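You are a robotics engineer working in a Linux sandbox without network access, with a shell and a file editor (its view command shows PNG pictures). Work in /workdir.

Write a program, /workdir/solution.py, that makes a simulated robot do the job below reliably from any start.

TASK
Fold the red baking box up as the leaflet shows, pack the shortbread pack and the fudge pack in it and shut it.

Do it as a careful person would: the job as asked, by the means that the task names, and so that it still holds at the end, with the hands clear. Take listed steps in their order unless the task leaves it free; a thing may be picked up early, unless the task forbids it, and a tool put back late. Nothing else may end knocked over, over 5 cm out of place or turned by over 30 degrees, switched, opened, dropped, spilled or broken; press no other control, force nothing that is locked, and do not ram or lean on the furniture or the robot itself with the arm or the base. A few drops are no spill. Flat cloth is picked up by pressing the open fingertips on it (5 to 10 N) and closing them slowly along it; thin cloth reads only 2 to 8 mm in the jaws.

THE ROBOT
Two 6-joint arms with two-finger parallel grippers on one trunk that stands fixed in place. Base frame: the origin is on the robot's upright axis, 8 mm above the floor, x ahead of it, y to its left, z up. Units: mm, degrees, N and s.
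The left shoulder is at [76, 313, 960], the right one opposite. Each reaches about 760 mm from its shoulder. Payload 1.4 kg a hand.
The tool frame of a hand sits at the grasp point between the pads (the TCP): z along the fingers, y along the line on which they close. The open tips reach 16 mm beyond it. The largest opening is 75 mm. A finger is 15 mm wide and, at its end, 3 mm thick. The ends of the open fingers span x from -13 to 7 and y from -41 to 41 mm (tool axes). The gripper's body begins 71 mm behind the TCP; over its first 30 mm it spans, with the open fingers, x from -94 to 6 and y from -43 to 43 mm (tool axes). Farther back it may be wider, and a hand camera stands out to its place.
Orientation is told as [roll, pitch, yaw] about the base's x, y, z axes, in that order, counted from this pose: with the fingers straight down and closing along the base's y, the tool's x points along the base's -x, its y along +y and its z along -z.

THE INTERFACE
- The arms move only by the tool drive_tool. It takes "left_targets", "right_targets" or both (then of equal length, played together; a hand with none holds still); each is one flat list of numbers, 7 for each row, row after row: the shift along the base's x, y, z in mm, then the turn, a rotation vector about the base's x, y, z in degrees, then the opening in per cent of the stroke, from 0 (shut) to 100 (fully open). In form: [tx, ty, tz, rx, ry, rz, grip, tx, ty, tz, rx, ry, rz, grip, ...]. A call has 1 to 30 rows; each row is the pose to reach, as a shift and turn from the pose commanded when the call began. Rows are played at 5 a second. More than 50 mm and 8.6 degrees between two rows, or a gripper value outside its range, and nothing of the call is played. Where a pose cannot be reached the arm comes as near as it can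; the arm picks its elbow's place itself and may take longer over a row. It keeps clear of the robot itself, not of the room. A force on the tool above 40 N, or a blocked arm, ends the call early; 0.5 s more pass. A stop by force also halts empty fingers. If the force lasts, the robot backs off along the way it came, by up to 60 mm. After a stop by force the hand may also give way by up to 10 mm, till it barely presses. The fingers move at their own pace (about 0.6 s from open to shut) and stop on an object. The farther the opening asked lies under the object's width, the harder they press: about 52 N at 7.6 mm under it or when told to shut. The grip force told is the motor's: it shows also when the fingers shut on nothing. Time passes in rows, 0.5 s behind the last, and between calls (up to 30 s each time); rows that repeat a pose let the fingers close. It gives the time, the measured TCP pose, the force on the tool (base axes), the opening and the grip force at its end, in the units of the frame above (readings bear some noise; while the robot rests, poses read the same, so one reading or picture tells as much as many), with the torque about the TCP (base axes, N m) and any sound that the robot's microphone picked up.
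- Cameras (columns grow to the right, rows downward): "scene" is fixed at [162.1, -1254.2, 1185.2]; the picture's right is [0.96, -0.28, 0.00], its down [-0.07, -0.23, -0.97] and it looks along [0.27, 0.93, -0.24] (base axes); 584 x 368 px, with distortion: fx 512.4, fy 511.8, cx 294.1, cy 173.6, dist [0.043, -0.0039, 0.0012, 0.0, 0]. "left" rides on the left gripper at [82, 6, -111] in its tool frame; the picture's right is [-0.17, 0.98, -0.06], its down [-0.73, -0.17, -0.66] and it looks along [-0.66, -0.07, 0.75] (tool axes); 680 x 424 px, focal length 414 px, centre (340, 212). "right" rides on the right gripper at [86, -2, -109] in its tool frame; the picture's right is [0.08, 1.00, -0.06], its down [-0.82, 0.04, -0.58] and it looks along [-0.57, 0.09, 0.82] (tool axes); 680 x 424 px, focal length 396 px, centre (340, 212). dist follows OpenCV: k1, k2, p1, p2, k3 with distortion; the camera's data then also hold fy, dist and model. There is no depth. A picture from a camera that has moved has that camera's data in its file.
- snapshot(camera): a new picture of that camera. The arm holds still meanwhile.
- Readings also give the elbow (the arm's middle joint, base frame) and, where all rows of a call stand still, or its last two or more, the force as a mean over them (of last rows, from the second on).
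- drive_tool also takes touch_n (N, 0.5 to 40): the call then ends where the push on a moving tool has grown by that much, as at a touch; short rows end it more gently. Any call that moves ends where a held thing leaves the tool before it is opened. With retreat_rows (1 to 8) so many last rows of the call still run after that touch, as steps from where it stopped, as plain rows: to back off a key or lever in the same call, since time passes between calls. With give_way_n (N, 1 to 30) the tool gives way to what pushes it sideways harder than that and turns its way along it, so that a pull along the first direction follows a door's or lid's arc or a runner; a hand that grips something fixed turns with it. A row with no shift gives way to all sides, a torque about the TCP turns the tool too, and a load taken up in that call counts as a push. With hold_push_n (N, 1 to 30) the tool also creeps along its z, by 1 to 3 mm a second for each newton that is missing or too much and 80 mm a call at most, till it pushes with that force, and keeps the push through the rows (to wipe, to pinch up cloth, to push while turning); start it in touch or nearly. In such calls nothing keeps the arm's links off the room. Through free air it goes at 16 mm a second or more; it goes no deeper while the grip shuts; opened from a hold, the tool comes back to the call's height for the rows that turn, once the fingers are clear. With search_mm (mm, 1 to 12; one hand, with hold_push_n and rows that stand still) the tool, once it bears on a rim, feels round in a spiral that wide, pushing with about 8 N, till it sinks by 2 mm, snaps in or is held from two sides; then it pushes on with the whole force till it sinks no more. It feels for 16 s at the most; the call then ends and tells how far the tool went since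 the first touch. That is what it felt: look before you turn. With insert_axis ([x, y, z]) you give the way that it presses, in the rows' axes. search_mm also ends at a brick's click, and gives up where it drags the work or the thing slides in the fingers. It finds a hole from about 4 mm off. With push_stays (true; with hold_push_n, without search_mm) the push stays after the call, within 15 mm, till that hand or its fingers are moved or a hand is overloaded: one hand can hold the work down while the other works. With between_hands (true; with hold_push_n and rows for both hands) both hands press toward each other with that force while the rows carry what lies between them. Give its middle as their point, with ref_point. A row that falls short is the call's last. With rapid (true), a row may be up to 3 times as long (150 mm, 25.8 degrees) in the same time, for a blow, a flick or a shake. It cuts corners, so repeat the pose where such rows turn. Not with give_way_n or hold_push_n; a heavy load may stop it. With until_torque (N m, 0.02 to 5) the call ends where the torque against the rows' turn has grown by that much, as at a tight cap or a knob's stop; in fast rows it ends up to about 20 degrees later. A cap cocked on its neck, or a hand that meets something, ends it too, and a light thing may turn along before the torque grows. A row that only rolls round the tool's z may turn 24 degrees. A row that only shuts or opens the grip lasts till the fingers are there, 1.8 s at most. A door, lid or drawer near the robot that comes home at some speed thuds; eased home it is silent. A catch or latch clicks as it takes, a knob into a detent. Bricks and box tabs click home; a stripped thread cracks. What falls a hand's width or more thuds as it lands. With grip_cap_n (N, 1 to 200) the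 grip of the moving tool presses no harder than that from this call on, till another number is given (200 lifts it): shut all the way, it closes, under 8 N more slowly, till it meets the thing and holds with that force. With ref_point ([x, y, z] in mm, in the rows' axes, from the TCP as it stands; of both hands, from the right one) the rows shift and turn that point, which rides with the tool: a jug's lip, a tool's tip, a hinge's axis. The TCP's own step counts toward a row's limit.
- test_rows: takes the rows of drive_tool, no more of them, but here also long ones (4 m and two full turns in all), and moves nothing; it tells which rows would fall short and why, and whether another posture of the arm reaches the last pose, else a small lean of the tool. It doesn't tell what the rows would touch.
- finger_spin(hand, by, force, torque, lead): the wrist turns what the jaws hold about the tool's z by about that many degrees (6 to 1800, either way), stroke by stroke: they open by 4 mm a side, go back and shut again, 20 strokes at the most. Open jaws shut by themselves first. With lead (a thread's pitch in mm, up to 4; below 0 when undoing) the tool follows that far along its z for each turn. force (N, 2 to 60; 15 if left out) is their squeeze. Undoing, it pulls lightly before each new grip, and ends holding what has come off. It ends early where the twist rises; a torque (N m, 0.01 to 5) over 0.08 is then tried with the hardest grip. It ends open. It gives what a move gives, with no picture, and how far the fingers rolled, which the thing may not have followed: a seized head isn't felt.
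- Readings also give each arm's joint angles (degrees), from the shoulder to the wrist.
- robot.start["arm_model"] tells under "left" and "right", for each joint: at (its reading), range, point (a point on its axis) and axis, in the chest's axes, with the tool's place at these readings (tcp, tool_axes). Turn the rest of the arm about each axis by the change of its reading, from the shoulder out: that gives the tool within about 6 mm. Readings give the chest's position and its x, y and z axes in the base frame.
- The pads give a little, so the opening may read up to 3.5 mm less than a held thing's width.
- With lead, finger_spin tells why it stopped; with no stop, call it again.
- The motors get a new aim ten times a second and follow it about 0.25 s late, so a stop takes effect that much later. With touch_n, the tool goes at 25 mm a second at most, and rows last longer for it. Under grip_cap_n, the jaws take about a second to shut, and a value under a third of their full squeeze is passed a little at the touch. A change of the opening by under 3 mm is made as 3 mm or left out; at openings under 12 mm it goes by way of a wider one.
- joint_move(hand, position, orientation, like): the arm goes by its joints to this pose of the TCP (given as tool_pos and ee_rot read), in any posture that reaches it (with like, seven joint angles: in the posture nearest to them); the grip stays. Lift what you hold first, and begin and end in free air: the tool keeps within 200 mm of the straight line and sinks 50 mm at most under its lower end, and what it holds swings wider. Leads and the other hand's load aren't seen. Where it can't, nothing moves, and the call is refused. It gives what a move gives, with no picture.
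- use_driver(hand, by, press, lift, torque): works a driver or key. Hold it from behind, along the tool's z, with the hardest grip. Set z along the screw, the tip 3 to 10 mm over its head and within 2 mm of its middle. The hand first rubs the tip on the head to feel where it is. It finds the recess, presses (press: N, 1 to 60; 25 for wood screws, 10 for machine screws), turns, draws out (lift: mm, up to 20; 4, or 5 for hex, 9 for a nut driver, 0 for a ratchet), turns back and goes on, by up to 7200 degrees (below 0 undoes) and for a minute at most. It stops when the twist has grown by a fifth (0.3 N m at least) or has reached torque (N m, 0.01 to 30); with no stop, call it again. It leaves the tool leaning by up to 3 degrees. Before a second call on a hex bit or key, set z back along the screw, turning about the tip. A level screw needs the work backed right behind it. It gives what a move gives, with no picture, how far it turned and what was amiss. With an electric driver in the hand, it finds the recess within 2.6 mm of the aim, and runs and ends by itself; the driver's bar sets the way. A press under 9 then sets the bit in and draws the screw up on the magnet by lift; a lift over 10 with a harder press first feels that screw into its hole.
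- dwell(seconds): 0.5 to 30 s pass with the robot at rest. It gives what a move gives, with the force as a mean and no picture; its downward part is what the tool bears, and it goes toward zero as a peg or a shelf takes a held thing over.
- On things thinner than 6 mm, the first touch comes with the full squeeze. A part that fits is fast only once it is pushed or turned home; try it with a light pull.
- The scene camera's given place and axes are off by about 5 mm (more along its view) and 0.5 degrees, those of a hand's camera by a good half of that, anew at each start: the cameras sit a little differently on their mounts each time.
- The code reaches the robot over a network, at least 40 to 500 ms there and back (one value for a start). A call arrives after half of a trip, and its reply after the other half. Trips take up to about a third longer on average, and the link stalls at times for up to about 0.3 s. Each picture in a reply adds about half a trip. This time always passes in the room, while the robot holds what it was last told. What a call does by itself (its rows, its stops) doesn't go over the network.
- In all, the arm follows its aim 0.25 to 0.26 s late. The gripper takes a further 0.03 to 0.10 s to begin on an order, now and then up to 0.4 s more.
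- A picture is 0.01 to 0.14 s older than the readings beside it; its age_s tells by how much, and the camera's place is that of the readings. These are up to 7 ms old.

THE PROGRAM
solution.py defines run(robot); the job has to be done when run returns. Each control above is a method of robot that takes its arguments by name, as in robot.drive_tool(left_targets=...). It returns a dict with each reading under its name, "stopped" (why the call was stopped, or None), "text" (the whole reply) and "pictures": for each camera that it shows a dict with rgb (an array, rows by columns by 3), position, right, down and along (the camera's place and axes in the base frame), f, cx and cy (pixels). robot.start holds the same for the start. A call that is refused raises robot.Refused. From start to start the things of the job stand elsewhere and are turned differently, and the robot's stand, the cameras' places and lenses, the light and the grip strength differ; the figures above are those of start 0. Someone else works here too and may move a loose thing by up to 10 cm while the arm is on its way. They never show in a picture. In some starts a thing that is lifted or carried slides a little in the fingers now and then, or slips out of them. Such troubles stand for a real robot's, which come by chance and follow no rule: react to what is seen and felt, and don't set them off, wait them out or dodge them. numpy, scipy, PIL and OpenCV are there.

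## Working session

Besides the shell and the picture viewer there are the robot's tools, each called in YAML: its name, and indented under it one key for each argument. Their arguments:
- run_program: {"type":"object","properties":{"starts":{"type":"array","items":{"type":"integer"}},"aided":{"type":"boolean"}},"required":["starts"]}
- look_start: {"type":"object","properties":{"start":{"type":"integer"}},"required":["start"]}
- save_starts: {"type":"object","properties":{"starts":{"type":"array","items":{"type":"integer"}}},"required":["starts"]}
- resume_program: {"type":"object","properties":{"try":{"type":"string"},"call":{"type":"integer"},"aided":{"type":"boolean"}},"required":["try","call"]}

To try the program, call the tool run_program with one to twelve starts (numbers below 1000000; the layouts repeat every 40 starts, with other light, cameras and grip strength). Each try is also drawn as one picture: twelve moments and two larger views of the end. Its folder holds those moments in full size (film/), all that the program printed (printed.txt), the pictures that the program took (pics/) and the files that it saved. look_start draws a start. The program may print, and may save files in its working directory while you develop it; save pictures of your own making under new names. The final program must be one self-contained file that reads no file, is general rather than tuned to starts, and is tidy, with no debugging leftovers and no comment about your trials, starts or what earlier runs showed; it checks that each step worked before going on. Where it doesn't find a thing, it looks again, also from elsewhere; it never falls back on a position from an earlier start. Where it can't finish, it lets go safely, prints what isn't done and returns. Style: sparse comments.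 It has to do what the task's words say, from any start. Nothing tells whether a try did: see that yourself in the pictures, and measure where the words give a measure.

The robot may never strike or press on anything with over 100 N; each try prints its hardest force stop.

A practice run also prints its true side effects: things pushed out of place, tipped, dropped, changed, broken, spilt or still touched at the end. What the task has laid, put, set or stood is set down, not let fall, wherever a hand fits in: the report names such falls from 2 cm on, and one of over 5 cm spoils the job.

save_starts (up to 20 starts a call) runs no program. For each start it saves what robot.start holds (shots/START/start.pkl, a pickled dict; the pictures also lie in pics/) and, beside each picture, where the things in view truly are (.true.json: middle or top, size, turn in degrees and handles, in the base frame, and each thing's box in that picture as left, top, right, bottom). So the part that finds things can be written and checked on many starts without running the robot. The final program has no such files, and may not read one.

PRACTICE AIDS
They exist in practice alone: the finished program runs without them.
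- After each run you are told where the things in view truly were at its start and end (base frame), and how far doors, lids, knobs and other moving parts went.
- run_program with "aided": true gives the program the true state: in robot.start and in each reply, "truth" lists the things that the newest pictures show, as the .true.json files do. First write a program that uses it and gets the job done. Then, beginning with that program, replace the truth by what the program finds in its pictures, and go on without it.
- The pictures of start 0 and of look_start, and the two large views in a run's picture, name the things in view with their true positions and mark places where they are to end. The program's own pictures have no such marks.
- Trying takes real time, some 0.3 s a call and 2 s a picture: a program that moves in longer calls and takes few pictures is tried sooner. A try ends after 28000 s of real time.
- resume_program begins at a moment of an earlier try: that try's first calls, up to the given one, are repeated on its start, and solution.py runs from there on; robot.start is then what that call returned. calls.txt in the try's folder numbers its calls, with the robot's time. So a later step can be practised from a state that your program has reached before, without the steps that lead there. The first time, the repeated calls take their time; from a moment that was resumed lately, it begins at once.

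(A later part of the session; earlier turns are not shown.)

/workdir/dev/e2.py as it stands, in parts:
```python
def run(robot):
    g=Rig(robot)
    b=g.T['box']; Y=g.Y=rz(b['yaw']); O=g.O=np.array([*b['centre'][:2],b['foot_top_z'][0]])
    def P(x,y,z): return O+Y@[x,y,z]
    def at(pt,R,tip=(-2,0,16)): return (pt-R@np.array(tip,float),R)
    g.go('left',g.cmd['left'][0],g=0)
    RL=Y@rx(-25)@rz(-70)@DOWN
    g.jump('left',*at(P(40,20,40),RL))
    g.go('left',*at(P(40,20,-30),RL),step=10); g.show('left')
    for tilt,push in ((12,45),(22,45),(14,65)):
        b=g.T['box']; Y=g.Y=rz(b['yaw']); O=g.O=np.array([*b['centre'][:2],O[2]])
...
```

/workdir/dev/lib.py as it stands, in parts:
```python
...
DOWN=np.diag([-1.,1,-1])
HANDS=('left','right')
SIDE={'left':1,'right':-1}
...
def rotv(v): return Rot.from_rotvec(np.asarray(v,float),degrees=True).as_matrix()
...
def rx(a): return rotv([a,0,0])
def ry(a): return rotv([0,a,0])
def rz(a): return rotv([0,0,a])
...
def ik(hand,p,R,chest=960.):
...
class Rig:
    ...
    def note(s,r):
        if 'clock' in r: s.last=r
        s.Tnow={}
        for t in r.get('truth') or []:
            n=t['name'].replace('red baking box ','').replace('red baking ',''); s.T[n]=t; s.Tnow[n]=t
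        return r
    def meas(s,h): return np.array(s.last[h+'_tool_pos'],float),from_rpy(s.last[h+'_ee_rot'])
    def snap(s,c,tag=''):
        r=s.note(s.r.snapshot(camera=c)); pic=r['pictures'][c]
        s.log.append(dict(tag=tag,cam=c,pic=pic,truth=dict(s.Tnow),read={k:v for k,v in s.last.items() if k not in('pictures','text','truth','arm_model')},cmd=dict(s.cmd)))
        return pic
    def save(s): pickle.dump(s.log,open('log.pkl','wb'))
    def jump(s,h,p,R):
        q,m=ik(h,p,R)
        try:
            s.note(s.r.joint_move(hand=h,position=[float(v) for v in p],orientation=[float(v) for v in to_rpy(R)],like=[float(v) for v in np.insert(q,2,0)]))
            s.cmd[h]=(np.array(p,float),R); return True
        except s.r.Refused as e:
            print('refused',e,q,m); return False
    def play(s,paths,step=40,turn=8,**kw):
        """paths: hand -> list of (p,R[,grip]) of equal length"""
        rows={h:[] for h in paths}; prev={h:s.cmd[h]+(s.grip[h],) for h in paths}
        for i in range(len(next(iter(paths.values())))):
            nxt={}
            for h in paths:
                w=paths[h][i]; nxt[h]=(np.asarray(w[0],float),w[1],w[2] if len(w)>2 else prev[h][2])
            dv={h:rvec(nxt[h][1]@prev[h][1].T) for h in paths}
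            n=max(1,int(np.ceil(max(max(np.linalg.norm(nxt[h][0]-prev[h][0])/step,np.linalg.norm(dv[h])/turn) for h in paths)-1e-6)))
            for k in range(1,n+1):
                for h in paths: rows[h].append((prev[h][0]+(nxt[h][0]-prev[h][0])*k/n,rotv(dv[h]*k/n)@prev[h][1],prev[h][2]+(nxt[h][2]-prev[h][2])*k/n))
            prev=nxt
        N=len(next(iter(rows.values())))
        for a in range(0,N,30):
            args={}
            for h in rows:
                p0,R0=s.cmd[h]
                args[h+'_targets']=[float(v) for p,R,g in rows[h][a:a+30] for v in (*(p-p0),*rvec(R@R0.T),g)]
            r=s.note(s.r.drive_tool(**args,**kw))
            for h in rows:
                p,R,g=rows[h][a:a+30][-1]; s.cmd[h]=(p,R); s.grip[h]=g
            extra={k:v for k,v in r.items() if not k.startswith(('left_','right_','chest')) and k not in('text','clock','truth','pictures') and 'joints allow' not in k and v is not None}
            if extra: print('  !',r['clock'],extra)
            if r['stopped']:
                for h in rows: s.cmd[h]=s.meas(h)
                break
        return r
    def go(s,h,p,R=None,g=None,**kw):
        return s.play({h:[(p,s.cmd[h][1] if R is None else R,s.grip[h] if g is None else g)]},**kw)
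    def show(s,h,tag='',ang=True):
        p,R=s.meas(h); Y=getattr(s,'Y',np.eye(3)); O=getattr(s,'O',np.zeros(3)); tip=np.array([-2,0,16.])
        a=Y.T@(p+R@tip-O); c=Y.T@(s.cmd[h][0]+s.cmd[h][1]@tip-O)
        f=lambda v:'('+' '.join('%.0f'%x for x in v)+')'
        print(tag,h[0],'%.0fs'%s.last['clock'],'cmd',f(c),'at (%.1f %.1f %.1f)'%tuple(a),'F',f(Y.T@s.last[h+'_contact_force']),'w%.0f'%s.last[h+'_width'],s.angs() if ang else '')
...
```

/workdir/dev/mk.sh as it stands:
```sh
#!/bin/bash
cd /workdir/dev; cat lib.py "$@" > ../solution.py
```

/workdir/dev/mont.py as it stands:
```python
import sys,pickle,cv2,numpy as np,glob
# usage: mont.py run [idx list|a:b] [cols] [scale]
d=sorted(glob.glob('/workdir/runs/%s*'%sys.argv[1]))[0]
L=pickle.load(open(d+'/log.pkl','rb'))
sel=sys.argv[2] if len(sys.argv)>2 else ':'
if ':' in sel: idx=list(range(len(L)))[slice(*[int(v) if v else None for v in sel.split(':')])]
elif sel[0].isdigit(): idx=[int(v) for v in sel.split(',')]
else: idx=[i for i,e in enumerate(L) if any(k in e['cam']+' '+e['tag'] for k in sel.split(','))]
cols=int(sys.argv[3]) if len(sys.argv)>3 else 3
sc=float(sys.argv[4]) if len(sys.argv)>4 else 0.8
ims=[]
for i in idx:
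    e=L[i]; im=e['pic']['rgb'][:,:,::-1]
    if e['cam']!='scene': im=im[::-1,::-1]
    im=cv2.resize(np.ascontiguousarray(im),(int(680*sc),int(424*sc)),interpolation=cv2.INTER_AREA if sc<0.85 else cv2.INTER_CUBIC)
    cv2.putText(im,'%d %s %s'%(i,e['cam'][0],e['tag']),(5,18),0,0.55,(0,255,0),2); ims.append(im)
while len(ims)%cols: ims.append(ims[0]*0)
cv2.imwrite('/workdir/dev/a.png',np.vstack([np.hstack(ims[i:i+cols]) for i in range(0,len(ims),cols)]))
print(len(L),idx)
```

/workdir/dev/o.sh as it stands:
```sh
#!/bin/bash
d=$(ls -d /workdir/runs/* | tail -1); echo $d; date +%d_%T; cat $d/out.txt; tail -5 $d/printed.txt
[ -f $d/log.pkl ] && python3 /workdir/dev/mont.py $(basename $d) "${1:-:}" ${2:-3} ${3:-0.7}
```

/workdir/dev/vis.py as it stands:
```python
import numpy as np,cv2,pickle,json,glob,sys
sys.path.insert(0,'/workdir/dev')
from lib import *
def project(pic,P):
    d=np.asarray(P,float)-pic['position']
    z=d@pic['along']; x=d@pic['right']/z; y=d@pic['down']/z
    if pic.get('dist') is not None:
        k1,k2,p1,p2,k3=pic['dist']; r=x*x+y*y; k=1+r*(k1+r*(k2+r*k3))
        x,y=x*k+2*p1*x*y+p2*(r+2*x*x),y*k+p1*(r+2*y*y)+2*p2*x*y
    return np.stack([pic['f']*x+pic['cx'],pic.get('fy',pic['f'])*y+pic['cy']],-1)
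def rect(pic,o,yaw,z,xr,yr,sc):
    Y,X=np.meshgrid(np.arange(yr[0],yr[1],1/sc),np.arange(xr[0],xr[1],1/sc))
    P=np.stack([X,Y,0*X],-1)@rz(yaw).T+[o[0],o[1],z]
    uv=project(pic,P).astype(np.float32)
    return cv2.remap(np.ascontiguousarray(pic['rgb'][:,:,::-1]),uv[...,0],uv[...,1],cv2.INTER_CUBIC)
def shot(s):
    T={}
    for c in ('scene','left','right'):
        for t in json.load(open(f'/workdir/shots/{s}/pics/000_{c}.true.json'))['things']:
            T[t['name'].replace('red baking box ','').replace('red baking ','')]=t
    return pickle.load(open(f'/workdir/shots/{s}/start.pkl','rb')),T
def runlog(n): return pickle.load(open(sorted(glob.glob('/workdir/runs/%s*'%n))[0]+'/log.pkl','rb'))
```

```bash
/workdir/dev/o.sh : 3
```

```text
/workdir/runs/009_start9
04_12:37:30
 l 5s cmd (40 20 -30) at (40.6 17.0 12.6) F (-3 3 12) w0 B(0 0 2|-2 0) 
 r 8s cmd (-104 -10 6) at (-102.7 -6.6 9.8) F (0 -1 2) w75 B(0 0 2|-2 0) 
 r 9s cmd (-91 -10 8) at (-96.6 -9.8 8.1) F (-4 -2 0) w75 B(0 0 2|-2 0) 
  ! 10.9 {'right hand out of reach, approached as far as the arm can': 'row 5 (row 5: the arm would meet the other arm; short by 9.0 mm and 0.0 degrees)'}
 r 11s cmd (-53 -10 10) at (-86.5 -16.4 5.8) F (-7 -3 2) w75 B(8 -4 2|-1 0) 
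 r 12s cmd (-53 -10 14) at (-86.5 -16.6 6.5) F (-4 -2 -0) w75 B(8 -4 2|0 0) 
  ! 12.5 {'right hand out of reach, approached as far as the arm can': 'row 1 (row 1: the arm would meet the other arm; short by 4.0 mm and 0.0 degrees)'}
 r 12s cmd (-53 -10 18) at (-86.5 -16.6 6.5) F (-5 -2 -0) w75 B(8 -4 2|0 0) 
  ! 13.3 {'right hand out of reach, approached as far as the arm can': 'row 1 (row 1: the arm would meet the other arm; short by 4.0 mm and 0.0 degrees)'}
 r 13s cmd (-53 -10 22) at (-86.5 -16.6 6.5) F (-6 -2 -1) w75 B(8 -4 2|0 0) 
  ! 14.1 {'right hand out of reach, approached as far as the arm can': 'row 1 (row 1: the arm would meet the other arm; short by 4.0 mm and 0.0 degrees)'}
 r 14s cmd (-53 -10 26) at (-86.5 -16.7 6.5) F (-6 -1 0) w75 B(8 -4 2|0 0) 
  ! 14.9 {'right hand out of reach, approached as far as the arm can': 'row 1 (row 1: the arm would meet the other arm; short by 4.0 mm and 0.0 degrees)'}
 r 15s cmd (-53 -10 30) at (-86.4 -16.7 6.5) F (-5 -1 -0) w75 B(8 -4 2|0 0) 
  ! 15.7 {'right hand out of reach, approached as far as the arm can': 'row 1 (row 1: the arm would meet the other arm; short by 3.0 mm and 0.0 degrees)'}
 r 16s cmd (-53 -10 34) at (-86.4 -16.7 6.5) F (-5 -2 0) w75 B(8 -4 2|0 0) 
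  ! 16.6 {'right hand out of reach, approached as far as the arm can': 'row 1 (row 1: the arm would meet the other arm; short by 4.0 mm and 0.0 degrees)'}
 r 17s cmd (-53 -10 38) at (-86.4 -16.8 6.5) F (-5 -1 0) w75 B(8 -4 2|0 0) 
  ! 17.4 {'right hand out of reach, approached as far as the arm can': 'row 1 (row 1: the arm would meet the other arm; short by 4.0 mm and 0.0 degrees)'}
 r 17s cmd (-53 -10 42) at (-86.4 -16.8 6.5) F (-5 -1 -1) w75 B(8 -4 2|0 0) 
 r 21s cmd (-106 -10 12) at (-105.5 -8.0 14.9) F (0 1 2) w75 B(0 0 2|0 0) 
 r 22s cmd (-93 -10 14) at (-97.0 -10.9 14.5) F (-4 -3 1) w75 B(0 0 2|0 0) 
 r 24s cmd (-55 -10 16) at (-85.6 -17.2 9.9) F (-10 -3 4) w75 B(10 -4 2|2 0) 
 r 25s cmd (-55 -10 20) at (-84.9 -17.7 10.2) F (-7 -2 0) w75 B(10 -4 2|2 0) 
 r 26s cmd (-55 -10 24) at (-84.7 -17.7 11.1) F (-6 -1 -3) w75 B(10 -4 2|2 0) LS=1
 r 26s cmd (-55 -10 28) at (-83.6 -18.9 11.9) F (-3 1 -4) w75 B(11 -5 2|2 0) LS=2
 r 27s cmd (-55 -10 32) at (-68.6 -12.7 23.5) F (0 2 -2) w75 B(12 -5 2|2 0) LS=1
 r 28s cmd (-55 -10 36) at (-61.7 -9.7 29.4) F (1 2 -2) w75 B(12 -5 2|2 0) LS=1
 r 32s cmd (-105 -10 7) at (-103.0 -8.1 10.7) F (-1 -1 2) w75 B(0 0 2|2 0) LS=1
 r 33s cmd (-92 -10 9) at (-97.3 -10.6 9.0) F (-3 -2 1) w75 B(0 0 2|2 0) 
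  ! 34.1 {'right hand out of reach, approached as far as the arm can': 'row 4 (row 4: the arm would meet the other arm; short by 3.0 mm and 0.0 degrees)'}
 r 34s cmd (-34 -10 11) at (-94.5 -11.4 6.1) F (-7 -1 3) w75 B(1 -0 2|3 0) 
  ! 35.0 {'right hand out of reach, approached as far as the arm can': 'row 1 (row 1: the arm would meet the other arm; short by 3.0 mm and 0.0 degrees)'}
 r 35s cmd (-34 -10 15) at (-94.4 -11.5 6.2) F (-7 -1 2) w75 B(1 -1 2|3 0) 
  ! 35.7 {'right hand out of reach, approached as far as the arm can': 'row 1 (row 1: the arm would meet the other arm; short by 3.0 mm and 0.0 degrees)'}
 r 36s cmd (-34 -10 19) at (-94.3 -11.6 6.2) F (-7 -0 1) w75 B(1 -1 2|3 0) 
  ! 36.5 {'right hand out of reach, approached as far as the arm can': 'row 1 (row 1: the arm would meet the other arm; short by 4.0 mm and 0.0 degrees)'}
 r 36s cmd (-34 -10 23) at (-94.2 -11.8 6.2) F (-7 -1 1) w75 B(1 -1 2|3 0) 
  ! 37.3 {'right hand out of reach, approached as far as the arm can': 'row 1 (row 1: the arm would meet the other arm; short by 4.0 mm and 0.0 degrees)'}
 r 37s cmd (-34 -10 27) at (-94.1 -11.9 6.2) F (-7 -1 1) w75 B(1 -1 2|3 0) 
  ! 38.1 {'right hand out of reach, approached as far as the arm can': 'row 1 (row 1: the arm would meet the other arm; short by 4.0 mm and 0.0 degrees)'}
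 r 38s cmd (-34 -10 31) at (-94.2 -12.1 6.1) F (-7 -2 1) w75 B(1 -1 2|3 0) 
  ! 38.9 {'right hand out of reach, approached as far as the arm can': 'row 1 (row 1: the arm would meet the other arm; short by 4.0 mm and 0.0 degrees)'}
 r 39s cmd (-34 -10 35) at (-94.1 -12.1 6.1) F (-7 -1 0) w75 B(1 -1 2|3 0) 
  ! 39.7 {'right hand out of reach, approached as far as the arm can': 'row 1 (row 1: the arm would meet the other arm; short by 5.0 mm and 0.0 degrees)'}
 r 40s cmd (-34 -10 39) at (-94.0 -12.2 6.1) F (-7 -1 2) w75 B(1 -1 2|3 0) 
  ! 40.5 {'right hand out of reach, approached as far as the arm can': 'row 1 (row 1: the arm would meet the other arm; short by 4.0 mm and 0.0 degrees)'}
 r 40s cmd (-34 -10 43) at (-94.0 -12.3 6.1) F (-7 -1 2) w75 B(1 -1 2|3 0) 
 l 43s cmd (40 20 -10) at (45.4 16.7 16.3) F (-7 6 5) w0 B(1 -1 2|3 0) 
 l 45s cmd (-45 20 -10) at (-5.9 2.9 19.0) F (7 -2 5) w0 B(-22 -5 2|2 0) 
 l 46s cmd (-23 25 -25) at (16.1 8.2 17.1) F (5 -0 10) w0 B(0 0 2|2 0) 
 r 48s cmd (-114 -10 40) at (-147.2 -12.6 7.4) F (2 1 -1) w75 B(0 0 2|2 0) 
  ! 49.7 {'stopped': 'stopped in row 6 (right hand): the force on the tool passed its limit at 44 N (the readings are from after the stop); the commanded pose is now the measured one', 'stops so far': '1, the hardest at 44 N', 'stopped in row 6 (right hand)': 'the force on the tool passed its limit at 44 N (the readings are from after the stop); the commanded pose is now the measured one'}
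 r 50s cmd (-144 -17 -14) at (-143.6 -17.1 -13.5) F (-1 0 3) w75 B(2 -1 2|2 0) 
  ! 51.9 {'stopped': 'stopped in row 7 (right hand): the force on the tool passed its limit at 40 N (the readings are from after the stop); the commanded pose is now the measured one', 'stops so far': '2, the hardest at 44 N', 'stopped in row 7 (right hand)': 'the force on the tool passed its limit at 40 N (the readings are from after the stop); the commanded pose is now the measured one'}
 r 52s cmd (-142 -20 -4) at (-141.5 -19.6 -4.0) F (-1 -1 1) w75 B(7 -1 2|3 0) 
  ! 53.9 {'stops so far': '2, the hardest at 44 N'}
 r 54s cmd (-79 -10 -0) at (-136.6 -16.6 -4.5) F (-23 5 18) w75 B(8 -1 2|3 0) 
  ! 54.9 {'right hand out of reach, approached as far as the arm can': 'row 2 (row 2: the arm would meet the other arm; short by 6.0 mm and 0.0 degrees)', 'stops so far': '2, the hardest at 44 N'}
 r 55s cmd (-74 -10 15) at (-136.8 -16.6 -3.4) F (-21 4 11) w75 B(9 -1 2|3 0) 
  ! 55.7 {'right hand out of reach, approached as far as the arm can': 'row 1 (row 1: the arm would meet the other arm; short by 6.0 mm and 0.0 degrees)', 'stops so far': '2, the hardest at 44 N'}
 r 56s cmd (-74 -10 28) at (-136.8 -16.6 -3.3) F (-20 4 9) w75 B(9 -1 2|3 0) 
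5 [0, 1, 2, 3, 4]
```

View /workdir/dev/a.png

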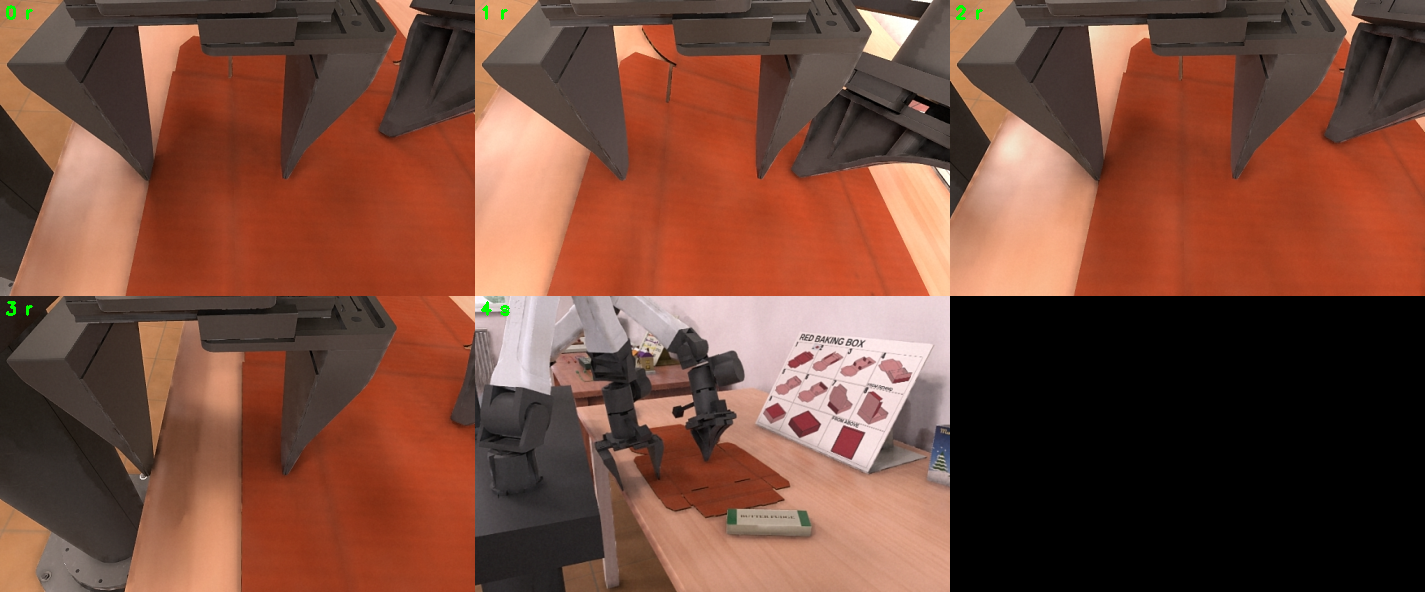

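```bash
cd /workdir/dev && cat > t.py <<'E'
from vis import *
ims=[]
for s in range(40):
    st,T=shot(s); z=T['box']['foot_top_z'][0]
    im=rect(st['pictures']['scene'],(0,0),0,z,(50,950),(-750,750),0.22)[::-1,::-1].copy()
    for x in (200,400,600): cv2.line(im,(0,int((950-x)*.22)),(12,int((950-x)*.22)),(0,255,0),1)
    cv2.circle(im,(165,int(550*.22)),2,(0,255,0),-1)
    cv2.putText(im,str(s),(5,18),0,0.6,(0,255,0),2); ims.append(im)
cv2.imwrite('a.png',np.vstack([np.hstack(ims[i:i+5]) for i in range(0,40,5)]))
E
python3 t.py
```

```text
(no output)
```

View /workdir/dev/a.png

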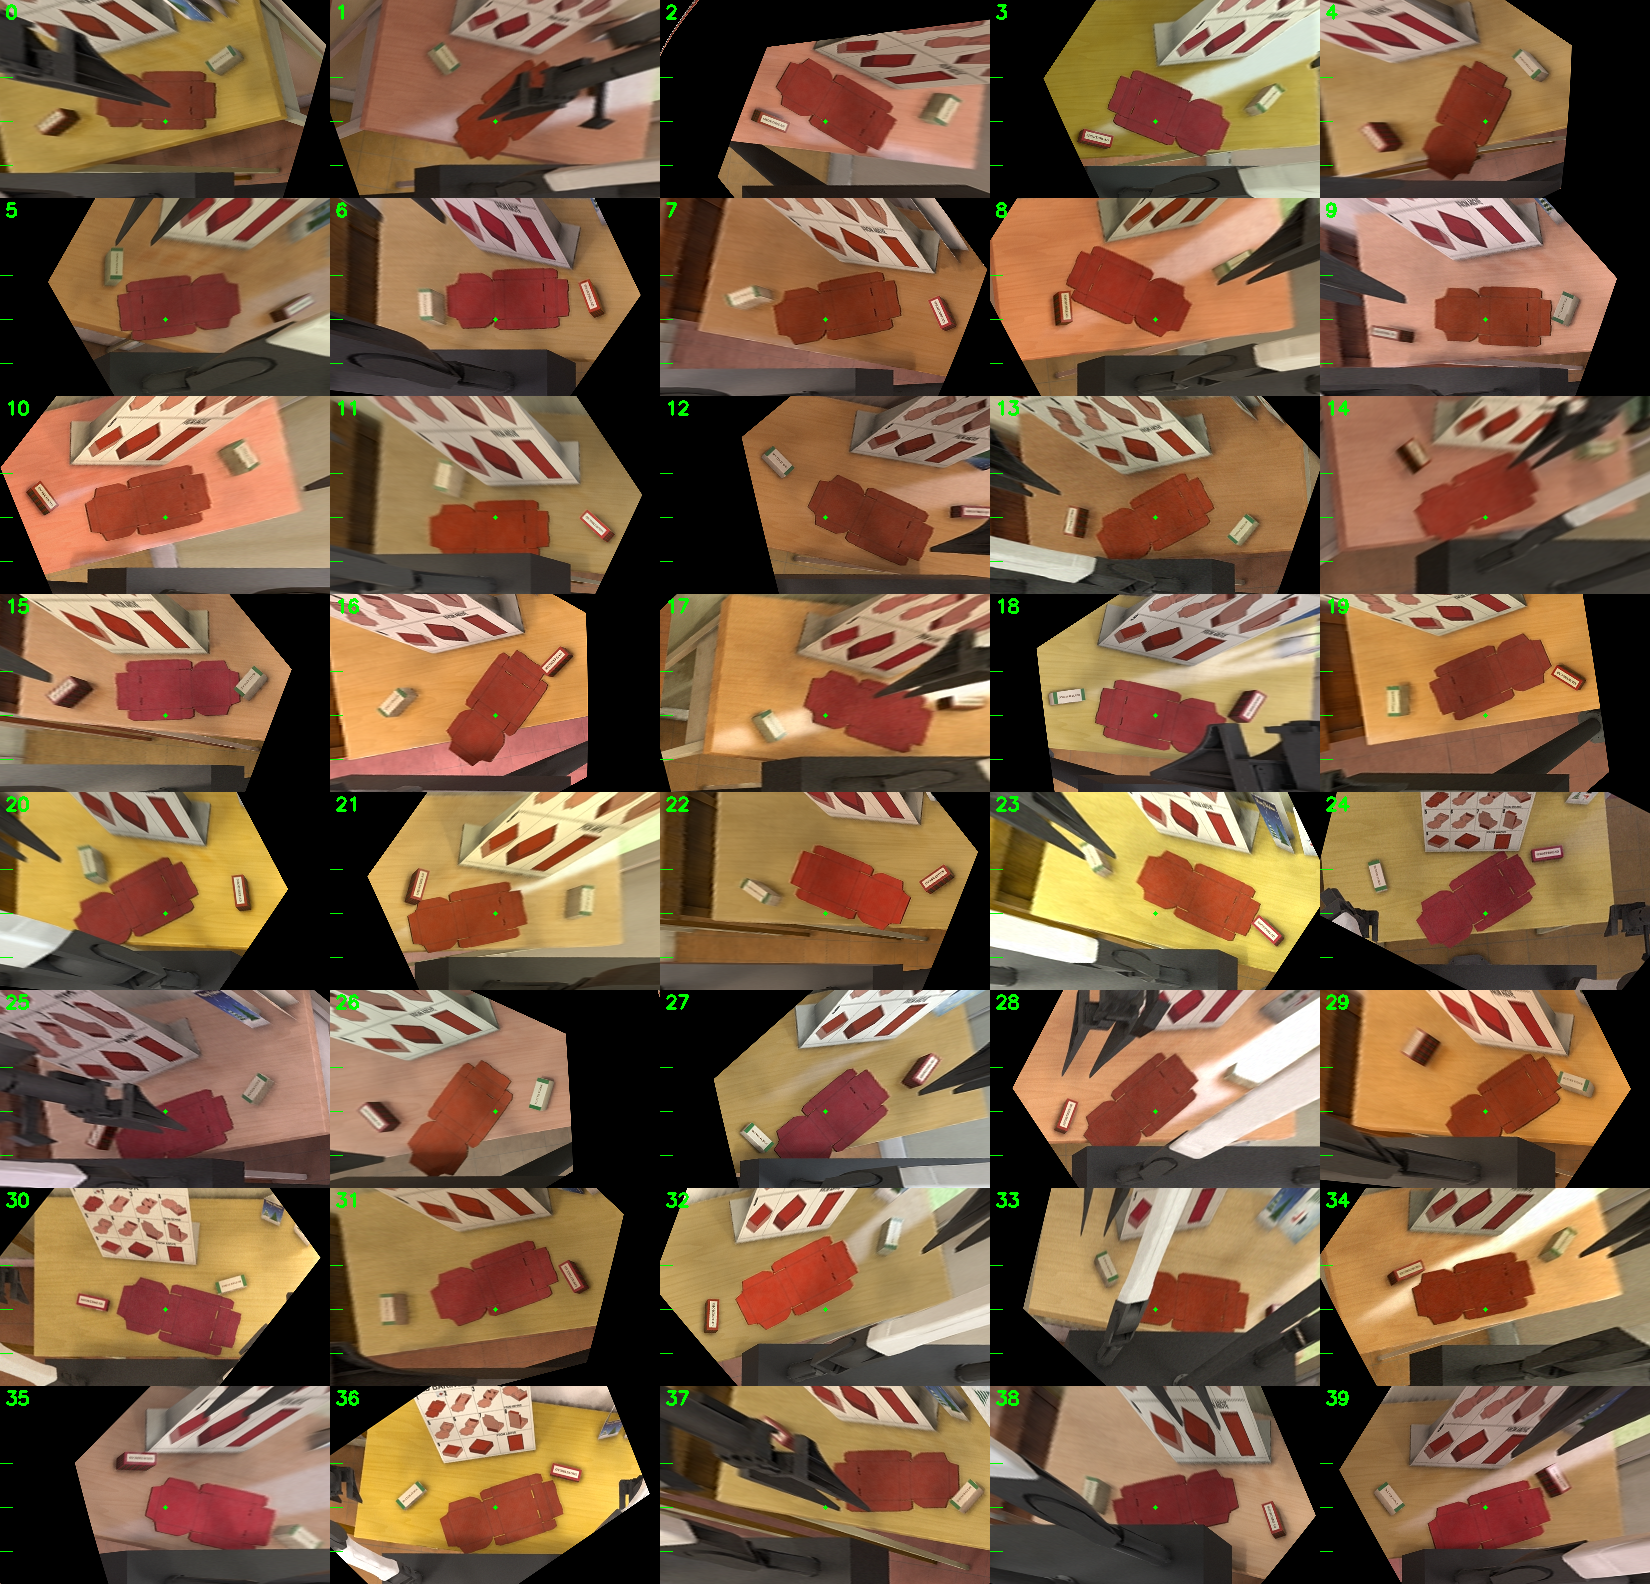

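```bash
cd /workdir && sed -i "s/if extra: print('  !',r\['clock'\],extra)/extra.pop('stops so far',0)\n            if extra: print('  !',r['clock'],str(extra['stopped'] if r['stopped'] else extra).replace('out of reach, approached as far as the arm can','short')[:150])/" dev/lib.py && cat > dev/e3.py <<'E'
def views(g,h,n,rng):
    b=g.T['box']; Y=rz(b['yaw']); O=np.array(b['centre']); out=[]
    while len(out)<n:
        tgt=O+Y@[rng.uniform(-80,80),rng.uniform(-150,300),0]
        R=rotv([*rng.uniform(-35,35,2),0])@rz(rng.uniform(-180,180))@DOWN
        al=R@[-.62,0,.78]
        if al[2]>-0.75: continue
        p=tgt-al*rng.uniform(230,400)-R@[84,0,-110]
        q,m=ik(h,p,R)
        if m>8 and p[2]>O[2]+80 and 240<p[0]<500: out.append((q[5],p,R))
    for _,p,R in sorted(out,key=lambda v:v[0]):
        if g.jump(h,p,R): g.note(g.r.dwell(seconds=0.5)); g.snap(h,'view')
def run(robot):
    g=Rig(robot); rng=np.random.default_rng(0)
    g.play({h:[g.cmd[h]+(0,)] for h in HANDS})
    for h in HANDS: g.jump(h,[280,480*SIDE[h],950],DOWN)
    for h in HANDS:
        views(g,h,14,rng); g.jump(h,[280,480*SIDE[h],950],DOWN)
    g.save()
E
dev/mk.sh e3.py
```

```text
(no output)
```

run_program:
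  starts: [21,9]
  aided: true

```text
start 21: the program ran to its end; ended at 89 s after 89 calls; force stops 0; side effects: none; picture: runs/010_start21/film.png
truly, at the start (base frame, mm): red baking box middle [397.0, 25.0, 743.0], turned 11.0 degrees; shortbread pack middle [512.0, 355.0, 752.0], turned -16.0 degrees; red baking box inside top [397.0, 27.0, 745.0], turned 11.0 degrees; fudge pack middle [450.0, -400.0, 752.0], turned 174.0 degrees; red baking box lid flap middle [331.0, 351.0, 743.0], turned to 0.0 degrees (shut 90.0, open 0.0); red baking box left lid wing middle [253.0, 230.0, 743.0], turned to 0.0 degrees (shut 90.0, open 0.0); red baking box lid middle [352.0, 247.0, 743.0], turned to 0.0 degrees (shut 90.0, open 0.0); red baking box right lid wing middle [450.0, 270.0, 743.0], turned to 0.0 degrees (shut 90.0, open 0.0); red baking box back wall middle [374.0, 138.0, 743.0], turned to -0.0 degrees (shut 90.0, open 0.0); red baking box left back ear middle [266.0, 116.0, 743.0], turned to 0.0 degrees (shut 90.0, open 0.0); red baking box inner wall middle [431.0, -142.0, 743.0], turned to 0.0 degrees (shut 90.0, open 0.0)
truly, at the end (base frame, mm): red baking box middle [397.0, 25.0, 743.0], turned 11.0 degrees; shortbread pack middle [512.0, 355.0, 752.0], turned -16.0 degrees; red baking box inside top [397.0, 27.0, 745.0], turned 11.0 degrees; fudge pack middle [450.0, -400.0, 752.0], turned 174.0 degrees; red baking box lid flap middle [331.0, 351.0, 743.0], turned to 0.0 degrees (shut 90.0, open 0.0); red baking box lid middle [352.0, 247.0, 743.0], turned to 0.0 degrees (shut 90.0, open 0.0); red baking box left lid wing middle [253.0, 230.0, 743.0], turned to 0.0 degrees (shut 90.0, open 0.0); red baking box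 right lid wing middle [450.0, 270.0, 743.0], turned to 0.0 degrees (shut 90.0, open 0.0); red baking box back wall middle [374.0, 138.0, 743.0], turned to -0.0 degrees (shut 90.0, open 0.0); red baking box left back ear middle [266.0, 116.0, 743.0], turned to 0.0 degrees (shut 90.0, open 0.0); red baking box left front ear middle [312.0, -112.0, 743.0], turned to -0.0 degrees (shut 90.0, open 0.0); red baking box inner wall middle [431.0, -142.0, 743.0], turned to 0.0 degrees (shut 90.0, open 0.0); red baking box right back ear middle [483.0, 160.0, 743.0], turned to 0.0 degrees (shut 90.0, open 0.0); red baking box wall top middle [425.0, -115.0, 743.0], turned to -0.0 degrees (shut 90.0, open 0.0)
truly, parts that move: red baking box lid flap turns from 90 (shut) to 0 (open) degrees: 0 at the start, 0 to 0 on the way, 0 at the end; red baking box left lid wing turns from 90 (shut) to 0 (open) degrees: 0 at the start, 0 to 0 on the way, 0 at the end; red baking box lid turns from 90 (shut) to 0 (open) degrees: 0 at the start, 0 to 0 on the way, 0 at the end; red baking box right lid wing turns from 90 (shut) to 0 (open) degrees: 0 at the start, 0 to 0 on the way, 0 at the end; red baking box back wall turns from 90 (shut) to 0 (open) degrees: -0 at the start, -0 to -0 on the way, -0 at the end; red baking box left back ear turns from 90 (shut) to 0 (open) degrees: 0 at the start, 0 to 0 on the way, 0 at the end; red baking box inner wall turns from 90 (shut) to 0 (open) degrees: 0 at the start, 0 to 0 on the way, 0 at the end; red baking box right back ear turns from 90 (shut) to 0 (open) degrees: 0 at the start, 0 to 0 on the way, 0 at the end

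start 9: the program ran to its end; ended at 76 s after 89 calls; force stops 0; side effects: none; picture: runs/010_start9/film.png
truly, at the start (base frame, mm): red baking box middle [407.0, -95.0, 749.0], turned -2.0 degrees; shortbread pack middle [326.0, 438.0, 757.0], turned -100.0 degrees; red baking box inside top [407.0, -93.0, 750.0], turned -2.0 degrees; fudge pack middle [431.0, -373.0, 757.0], turned -23.0 degrees; red baking box lid flap middle [421.0, 237.0, 749.0], turned to 0.0 degrees (shut 90.0, open 0.0); red baking box left lid wing middle [316.0, 139.0, 749.0], turned to 0.0 degrees (shut 90.0, open 0.0); red baking box inner wall middle [400.0, -265.0, 749.0], turned to 0.0 degrees (shut 90.0, open 0.0); red baking box lid middle [417.0, 131.0, 749.0], turned to 0.0 degrees (shut 90.0, open 0.0); red baking box left front ear middle [292.0, -208.0, 749.0], turned to -0.0 degrees (shut 90.0, open 0.0); red baking box wall top middle [401.0, -238.0, 749.0], turned to -0.0 degrees (shut 90.0, open 0.0); red baking box front wall middle [402.0, -211.0, 749.0], turned to -0.0 degrees (shut 90.0, open 0.0); red baking box right lid wing middle [518.0, 130.0, 749.0], turned to 0.0 degrees (shut 90.0, open 0.0)
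truly, at the end (base frame, mm): red baking box middle [407.0, -95.0, 749.0], turned -2.0 degrees; shortbread pack middle [326.0, 438.0, 757.0], turned -100.0 degrees; red baking box inside top [407.0, -93.0, 750.0], turned -2.0 degrees; fudge pack middle [431.0, -373.0, 757.0], turned -23.0 degrees; red baking box inner wall middle [400.0, -265.0, 749.0], turned to 0.0 degrees (shut 90.0, open 0.0); red baking box lid flap middle [421.0, 237.0, 749.0], turned to 0.0 degrees (shut 90.0, open 0.0); red baking box wall top middle [401.0, -238.0, 749.0], turned to -0.0 degrees (shut 90.0, open 0.0); red baking box left front ear middle [292.0, -208.0, 749.0], turned to -0.0 degrees (shut 90.0, open 0.0); red baking box front wall middle [402.0, -211.0, 749.0], turned to -0.0 degrees (shut 90.0, open 0.0); red baking box left lid wing middle [316.0, 139.0, 749.0], turned to 0.0 degrees (shut 90.0, open 0.0); red baking box lid middle [417.0, 131.0, 749.0], turned to 0.0 degrees (shut 90.0, open 0.0); red baking box right front ear middle [513.0, -217.0, 749.0], turned to -0.0 degrees (shut 90.0, open 0.0); red baking box left side middle [297.0, -90.0, 749.0], turned to 0.0 degrees (shut 90.0, open 0.0)
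truly, parts that move: red baking box lid flap turns from 90 (shut) to 0 (open) degrees: 0 at the start, 0 to 0 on the way, 0 at the end; red baking box left lid wing turns from 90 (shut) to 0 (open) degrees: 0 at the start, 0 to 0 on the way, 0 at the end; red baking box inner wall turns from 90 (shut) to 0 (open) degrees: 0 at the start, 0 to 0 on the way, 0 at the end; red baking box lid turns from 90 (shut) to 0 (open) degrees: 0 at the start, 0 to 0 on the way, 0 at the end; red baking box left front ear turns from 90 (shut) to 0 (open) degrees: -0 at the start, -0 to -0 on the way, -0 at the end; red baking box wall top turns from 90 (shut) to 0 (open) degrees: -0 at the start, -0 to -0 on the way, -0 at the end; red baking box front wall turns from 90 (shut) to 0 (open) degrees: -0 at the start, -0 to -0 on the way, -0 at the end; red baking box right lid wing turns from 90 (shut) to 0 (open) degrees: 0 at the start, 0 to 0 on the way, 0 at the end
```

```bash
cd /workdir; cat > dev/e4.py <<'E'
def run(robot):
    g=Rig(robot)
    b=g.T['box']; Y=g.Y=rz(b['yaw']); O=g.O=np.array([*b['centre'][:2],b['foot_top_z'][0]])
    def P(x,y,z): return O+Y@[x,y,z]
    def at(pt,R,tip=(-2,0,16)): return (pt-R@np.array(tip,float),R)
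    g.play({h:[g.cmd[h]+(0,)] for h in HANDS})
    RL=Y@rz(-40)@DOWN
    g.jump('left',*at(P(30,65,40),RL))
    for x,z in ((30,5),(30,-5),(30,-15),(10,-15),(-10,-15),(-30,-15),(-50,-15)):
        g.go('left',*at(P(x,65,z),RL),step=10); g.show('left')
        if (Y.T@(g.T['box']['centre']-O))[0]<-35: break
    g.go('left',g.meas('left')[0]+[0,0,40]); g.show('left')
    b=g.T['box']; Y=g.Y=rz(b['yaw']); O=g.O=np.array([*b['centre'][:2],O[2]])
    RL=Y@rx(-20)@rz(-70)@DOWN
    g.jump('left',*at(P(20,80,40),RL))
    g.go('left',*at(P(20,80,-25),RL),step=10); g.show('left')
    RR=Y@ry(-15)@rx(15)@rz(90)@DOWN
    g.jump('right',*at(P(-150,-40,40),RR))
    g.snap('right')
    for x,z in ((-150,-15),(-128,-15),(-122,-5),(-118,5),(-112,15),(-135,10),(-100,25),(-130,18),(-88,30),(-125,20),(-72,30),(-125,25),(-55,25),(-115,28),(-80,32),(-60,25),(-45,8),(-60,35),(-115,28)):
        g.go('right',*at(P(x,-40,z),RR),step=10); g.show('right')
        if (x,z) in ((-88,30),(-45,8)): g.snap('right')
    for k in range(3):
        g.note(robot.dwell(seconds=3)); g.show('right')
    g.snap('right'); g.snap('scene')
    g.save()
E
dev/mk.sh e4.py
```

```text
(no output)
```

run_program:
  starts: [21]
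  aided: true

```text
start 21: the program ran to its end; ended at 60 s after 40 calls; force stops 0; side effects: baking box is still touched; baking box back is still touched; picture: runs/011_start21/film.png
truly, at the start (base frame, mm): red baking box middle [397.0, 25.0, 743.0], turned 11.0 degrees; shortbread pack middle [512.0, 355.0, 752.0], turned -16.0 degrees; red baking box inside top [397.0, 27.0, 745.0], turned 11.0 degrees; fudge pack middle [450.0, -400.0, 752.0], turned 174.0 degrees; red baking box lid flap middle [331.0, 351.0, 743.0], turned to 0.0 degrees (shut 90.0, open 0.0); red baking box left lid wing middle [253.0, 230.0, 743.0], turned to 0.0 degrees (shut 90.0, open 0.0); red baking box lid middle [352.0, 247.0, 743.0], turned to 0.0 degrees (shut 90.0, open 0.0); red baking box right lid wing middle [450.0, 270.0, 743.0], turned to 0.0 degrees (shut 90.0, open 0.0); red baking box back wall middle [374.0, 138.0, 743.0], turned to -0.0 degrees (shut 90.0, open 0.0); red baking box left back ear middle [266.0, 116.0, 743.0], turned to 0.0 degrees (shut 90.0, open 0.0); red baking box inner wall middle [431.0, -142.0, 743.0], turned to 0.0 degrees (shut 90.0, open 0.0)
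truly, at the end (base frame, mm): red baking box middle [367.0, 13.0, 743.0], turned 11.0 degrees; shortbread pack middle [512.0, 355.0, 752.0], turned -16.0 degrees; red baking box inside top [367.0, 15.0, 745.0], turned 11.0 degrees; fudge pack middle [450.0, -400.0, 752.0], turned 174.0 degrees; red baking box back wall middle [345.0, 127.0, 743.0], turned to 0.0 degrees (shut 90.0, open 0.0); red baking box right back ear middle [454.0, 147.0, 743.0], turned to 0.0 degrees (shut 90.0, open 0.0); red baking box left side middle [259.0, -8.0, 743.0], turned to 0.0 degrees (shut 90.0, open 0.0); red baking box left front ear middle [281.0, -123.0, 743.0], turned to 0.0 degrees (shut 90.0, open 0.0); red baking box right side middle [476.0, 34.0, 743.0], turned to 0.0 degrees (shut 90.0, open 0.0); red baking box lid middle [324.0, 236.0, 743.0], turned to -0.0 degrees (shut 90.0, open 0.0); red baking box left back ear middle [237.0, 105.0, 743.0], turned to 0.0 degrees (shut 90.0, open 0.0); red baking box front wall middle [389.0, -100.0, 743.0], turned to 0.0 degrees (shut 90.0, open 0.0); red baking box right lid wing middle [423.0, 258.0, 743.0], turned to 0.0 degrees (shut 90.0, open 0.0); red baking box wall top middle [395.0, -127.0, 743.0], turned to -0.0 degrees (shut 90.0, open 0.0); red baking box inner wall middle [400.0, -154.0, 743.0], turned to -0.0 degrees (shut 90.0, open 0.0); red baking box left lid wing middle [225.0, 220.0, 743.0], turned to 0.0 degrees (shut 90.0, open 0.0)
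truly, parts that move: red baking box lid flap turns from 90 (shut) to 0 (open) degrees: 0 at the start, 0 to 0 on the way, 0 at the end; red baking box left lid wing turns from 90 (shut) to 0 (open) degrees: 0 at the start, 0 to 0 on the way, 0 at the end; red baking box lid turns from 90 (shut) to 0 (open) degrees: 0 at the start, 0 to 0 on the way, -0 at the end; red baking box right lid wing turns from 90 (shut) to 0 (open) degrees: 0 at the start, 0 to 0 on the way, 0 at the end; red baking box back wall turns from 90 (shut) to 0 (open) degrees: -0 at the start, -0 to -0 on the way, 0 at the end; red baking box left back ear turns from 90 (shut) to 0 (open) degrees: 0 at the start, 0 to 0 on the way, 0 at the end; red baking box inner wall turns from 90 (shut) to 0 (open) degrees: 0 at the start, 0 to 0 on the way, -0 at the end; red baking box right back ear turns from 90 (shut) to 0 (open) degrees: 0 at the start, 0 to 0 on the way, 0 at the end
```

```bash
/workdir/dev/o.sh : 3
```

```text
/workdir/runs/011_start21
04_12:41:12
 l 4s cmd (30 65 5) at (31.5 60.3 12.6) F (-2 2 2) w0 B(0 0 1|11 0) 
 l 5s cmd (30 65 -5) at (31.1 60.3 3.4) F (1 -1 4) w0 B(0 0 1|11 0) 
 l 6s cmd (30 65 -15) at (31.0 60.1 2.6) F (-2 0 6) w0 B(0 0 1|11 0) 
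 l 8s cmd (10 65 -15) at (28.5 57.3 3.5) F (7 -3 8) w0 B(0 0 1|11 0) 
 l 9s cmd (-10 65 -15) at (23.7 55.8 4.2) F (7 -2 8) w0 B(-3 -0 1|11 0) 
 l 10s cmd (-30 65 -15) at (7.8 53.5 4.7) F (8 -3 7) w0 B(-16 -2 1|11 0) 
 l 11s cmd (-50 65 -15) at (-10.6 51.4 4.6) F (6 -1 8) w0 B(-31 -3 1|11 0) 
 l 12s cmd (-13 52 44) at (-14.2 50.7 46.4) F (-5 4 -0) w0 B(-32 -3 1|11 0) 
 l 15s cmd (20 80 -25) at (27.6 75.2 5.2) F (-4 6 20) w0 B(1 -0 1|11 0) 
  ! 19.0 {'right hand short': "row 2 (row 2: the arm would meet the robot's body; short by 9.0 mm and 0.0 degrees)"}
 r 19s cmd (-150 -40 -15) at (-148.6 -37.7 34.2) F (1 -0 2) w0 B(1 -0 1|11 0) 
 r 20s cmd (-128 -40 -15) at (-131.1 -39.5 31.8) F (-3 -2 1) w0 B(1 -1 1|11 0) 
 r 22s cmd (-122 -40 -5) at (-126.2 -42.6 36.3) F (-1 0 -4) w0 B(1 -1 1|11 0) 
 r 23s cmd (-118 -40 5) at (-121.8 -41.8 45.9) F (0 2 -2) w0 B(1 -1 1|11 0) 
 r 24s cmd (-112 -40 15) at (-115.8 -42.2 55.4) F (-1 0 -2) w0 B(1 -1 1|11 0) 
 r 25s cmd (-135 -40 10) at (-135.7 -41.5 53.3) F (2 1 1) w0 B(1 -1 1|11 0) 
 r 27s cmd (-100 -40 25) at (-100.5 -40.2 72.0) F (-3 -1 1) w0 B(1 -1 1|11 0) 
 r 28s cmd (-130 -40 18) at (-130.6 -41.4 62.0) F (4 2 -1) w0 B(1 -1 1|11 0) 
 r 30s cmd (-88 -40 30) at (-88.9 -40.5 76.9) F (-2 -1 -0) w0 B(1 -1 1|11 0) 
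 r 32s cmd (-125 -40 20) at (-125.1 -42.2 64.3) F (3 1 -1) w0 B(1 -1 1|11 0) 
 r 34s cmd (-72 -40 30) at (-73.2 -40.0 77.0) F (-5 -3 0) w0 B(1 -1 1|11 0) 
 r 36s cmd (-125 -40 25) at (-125.3 -41.5 68.3) F (2 1 -1) w0 B(1 -1 1|11 0) 
 r 38s cmd (-55 -40 25) at (-55.8 -40.4 72.8) F (-3 -2 0) w0 B(1 -2 1|11 0) 
 r 40s cmd (-115 -40 28) at (-115.5 -40.9 71.8) F (2 1 -0) w0 B(1 -2 1|11 0) 
 r 42s cmd (-80 -40 32) at (-81.9 -40.1 78.0) F (-4 -2 -1) w0 B(1 -2 1|11 0) 
 r 43s cmd (-60 -40 25) at (-62.0 -40.3 71.9) F (-3 -1 -0) w0 B(1 -2 1|11 0) 
 r 44s cmd (-45 -40 8) at (-49.7 -42.5 54.7) F (-4 -3 1) w0 B(1 -2 1|11 0) 
 r 46s cmd (-60 -40 35) at (-59.1 -40.6 76.5) F (1 0 -2) w0 B(1 -2 1|11 0) 
 r 48s cmd (-115 -40 28) at (-115.3 -41.1 72.0) F (2 1 -1) w0 B(1 -2 1|11 0) 
 r 52s cmd (-115 -40 28) at (-115.3 -41.1 71.9) F (2 1 -2) w0 B(1 -2 1|11 0) 
 r 56s cmd (-115 -40 28) at (-115.3 -41.1 71.9) F (2 0 -0) w0 B(1 -2 1|11 0) 
 r 59s cmd (-115 -40 28) at (-115.3 -41.1 71.9) F (2 1 -1) w0 B(0 -3 1|11 0) 
5 [0, 1, 2, 3, 4]
```

View /workdir/dev/a.png

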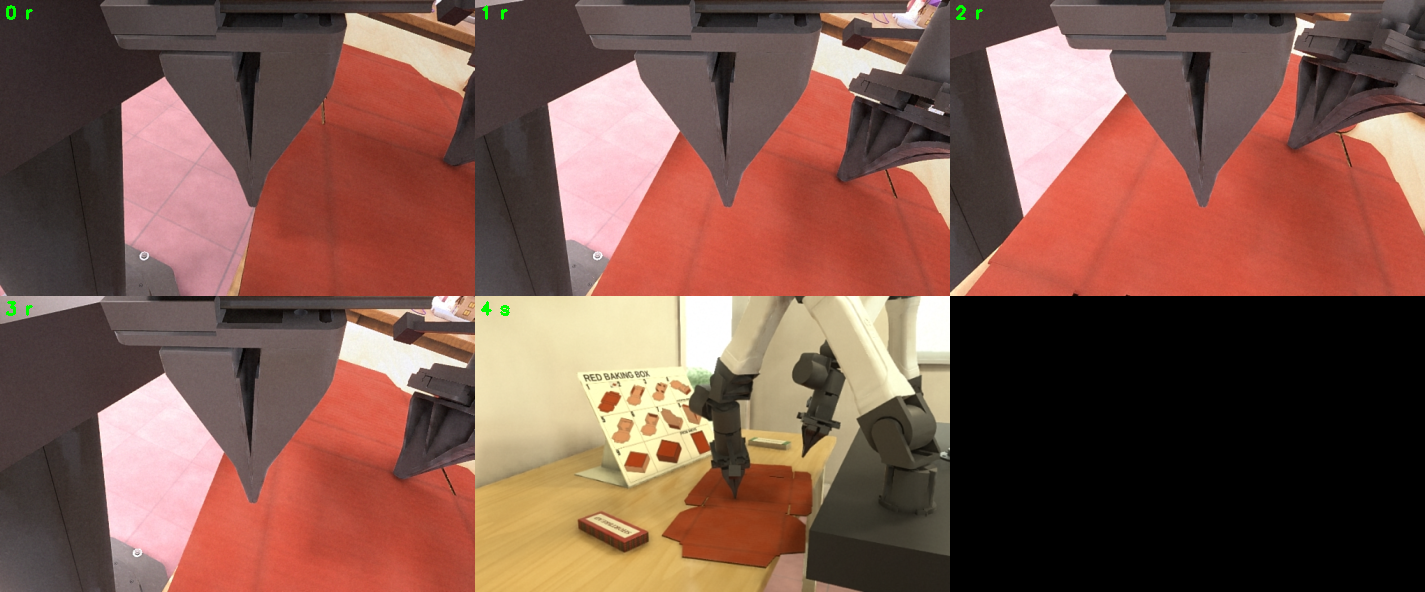

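```bash
cd /workdir && python3 - <<'E'
s=open('dev/lib.py').read()
s=s.replace("            if r['stopped']:\n                for h in rows: s.cmd[h]=s.meas(h)","            if r['stopped'] or any('out of reach' in k for k in r):\n                for h in rows: s.cmd[h]=s.meas(h)")
open('dev/lib.py','w').write(s)
s=open('dev/e4.py').read()
s=s.replace("((30,5),(30,-5),(30,-15),(10,-15),(-10,-15),(-30,-15),(-50,-15))","((30,-12),(-30,-12),(-50,-12),(-60,-12),(-70,-12),(-80,-12),(-90,-12),(-100,-12))").replace("<-35","<-58").replace("ry(-15)@rx(15)","ry(-30)@rx(15)")
open('dev/e4.py','w').write(s)
E
dev/mk.sh e4.py
```

```text
(no output)
```

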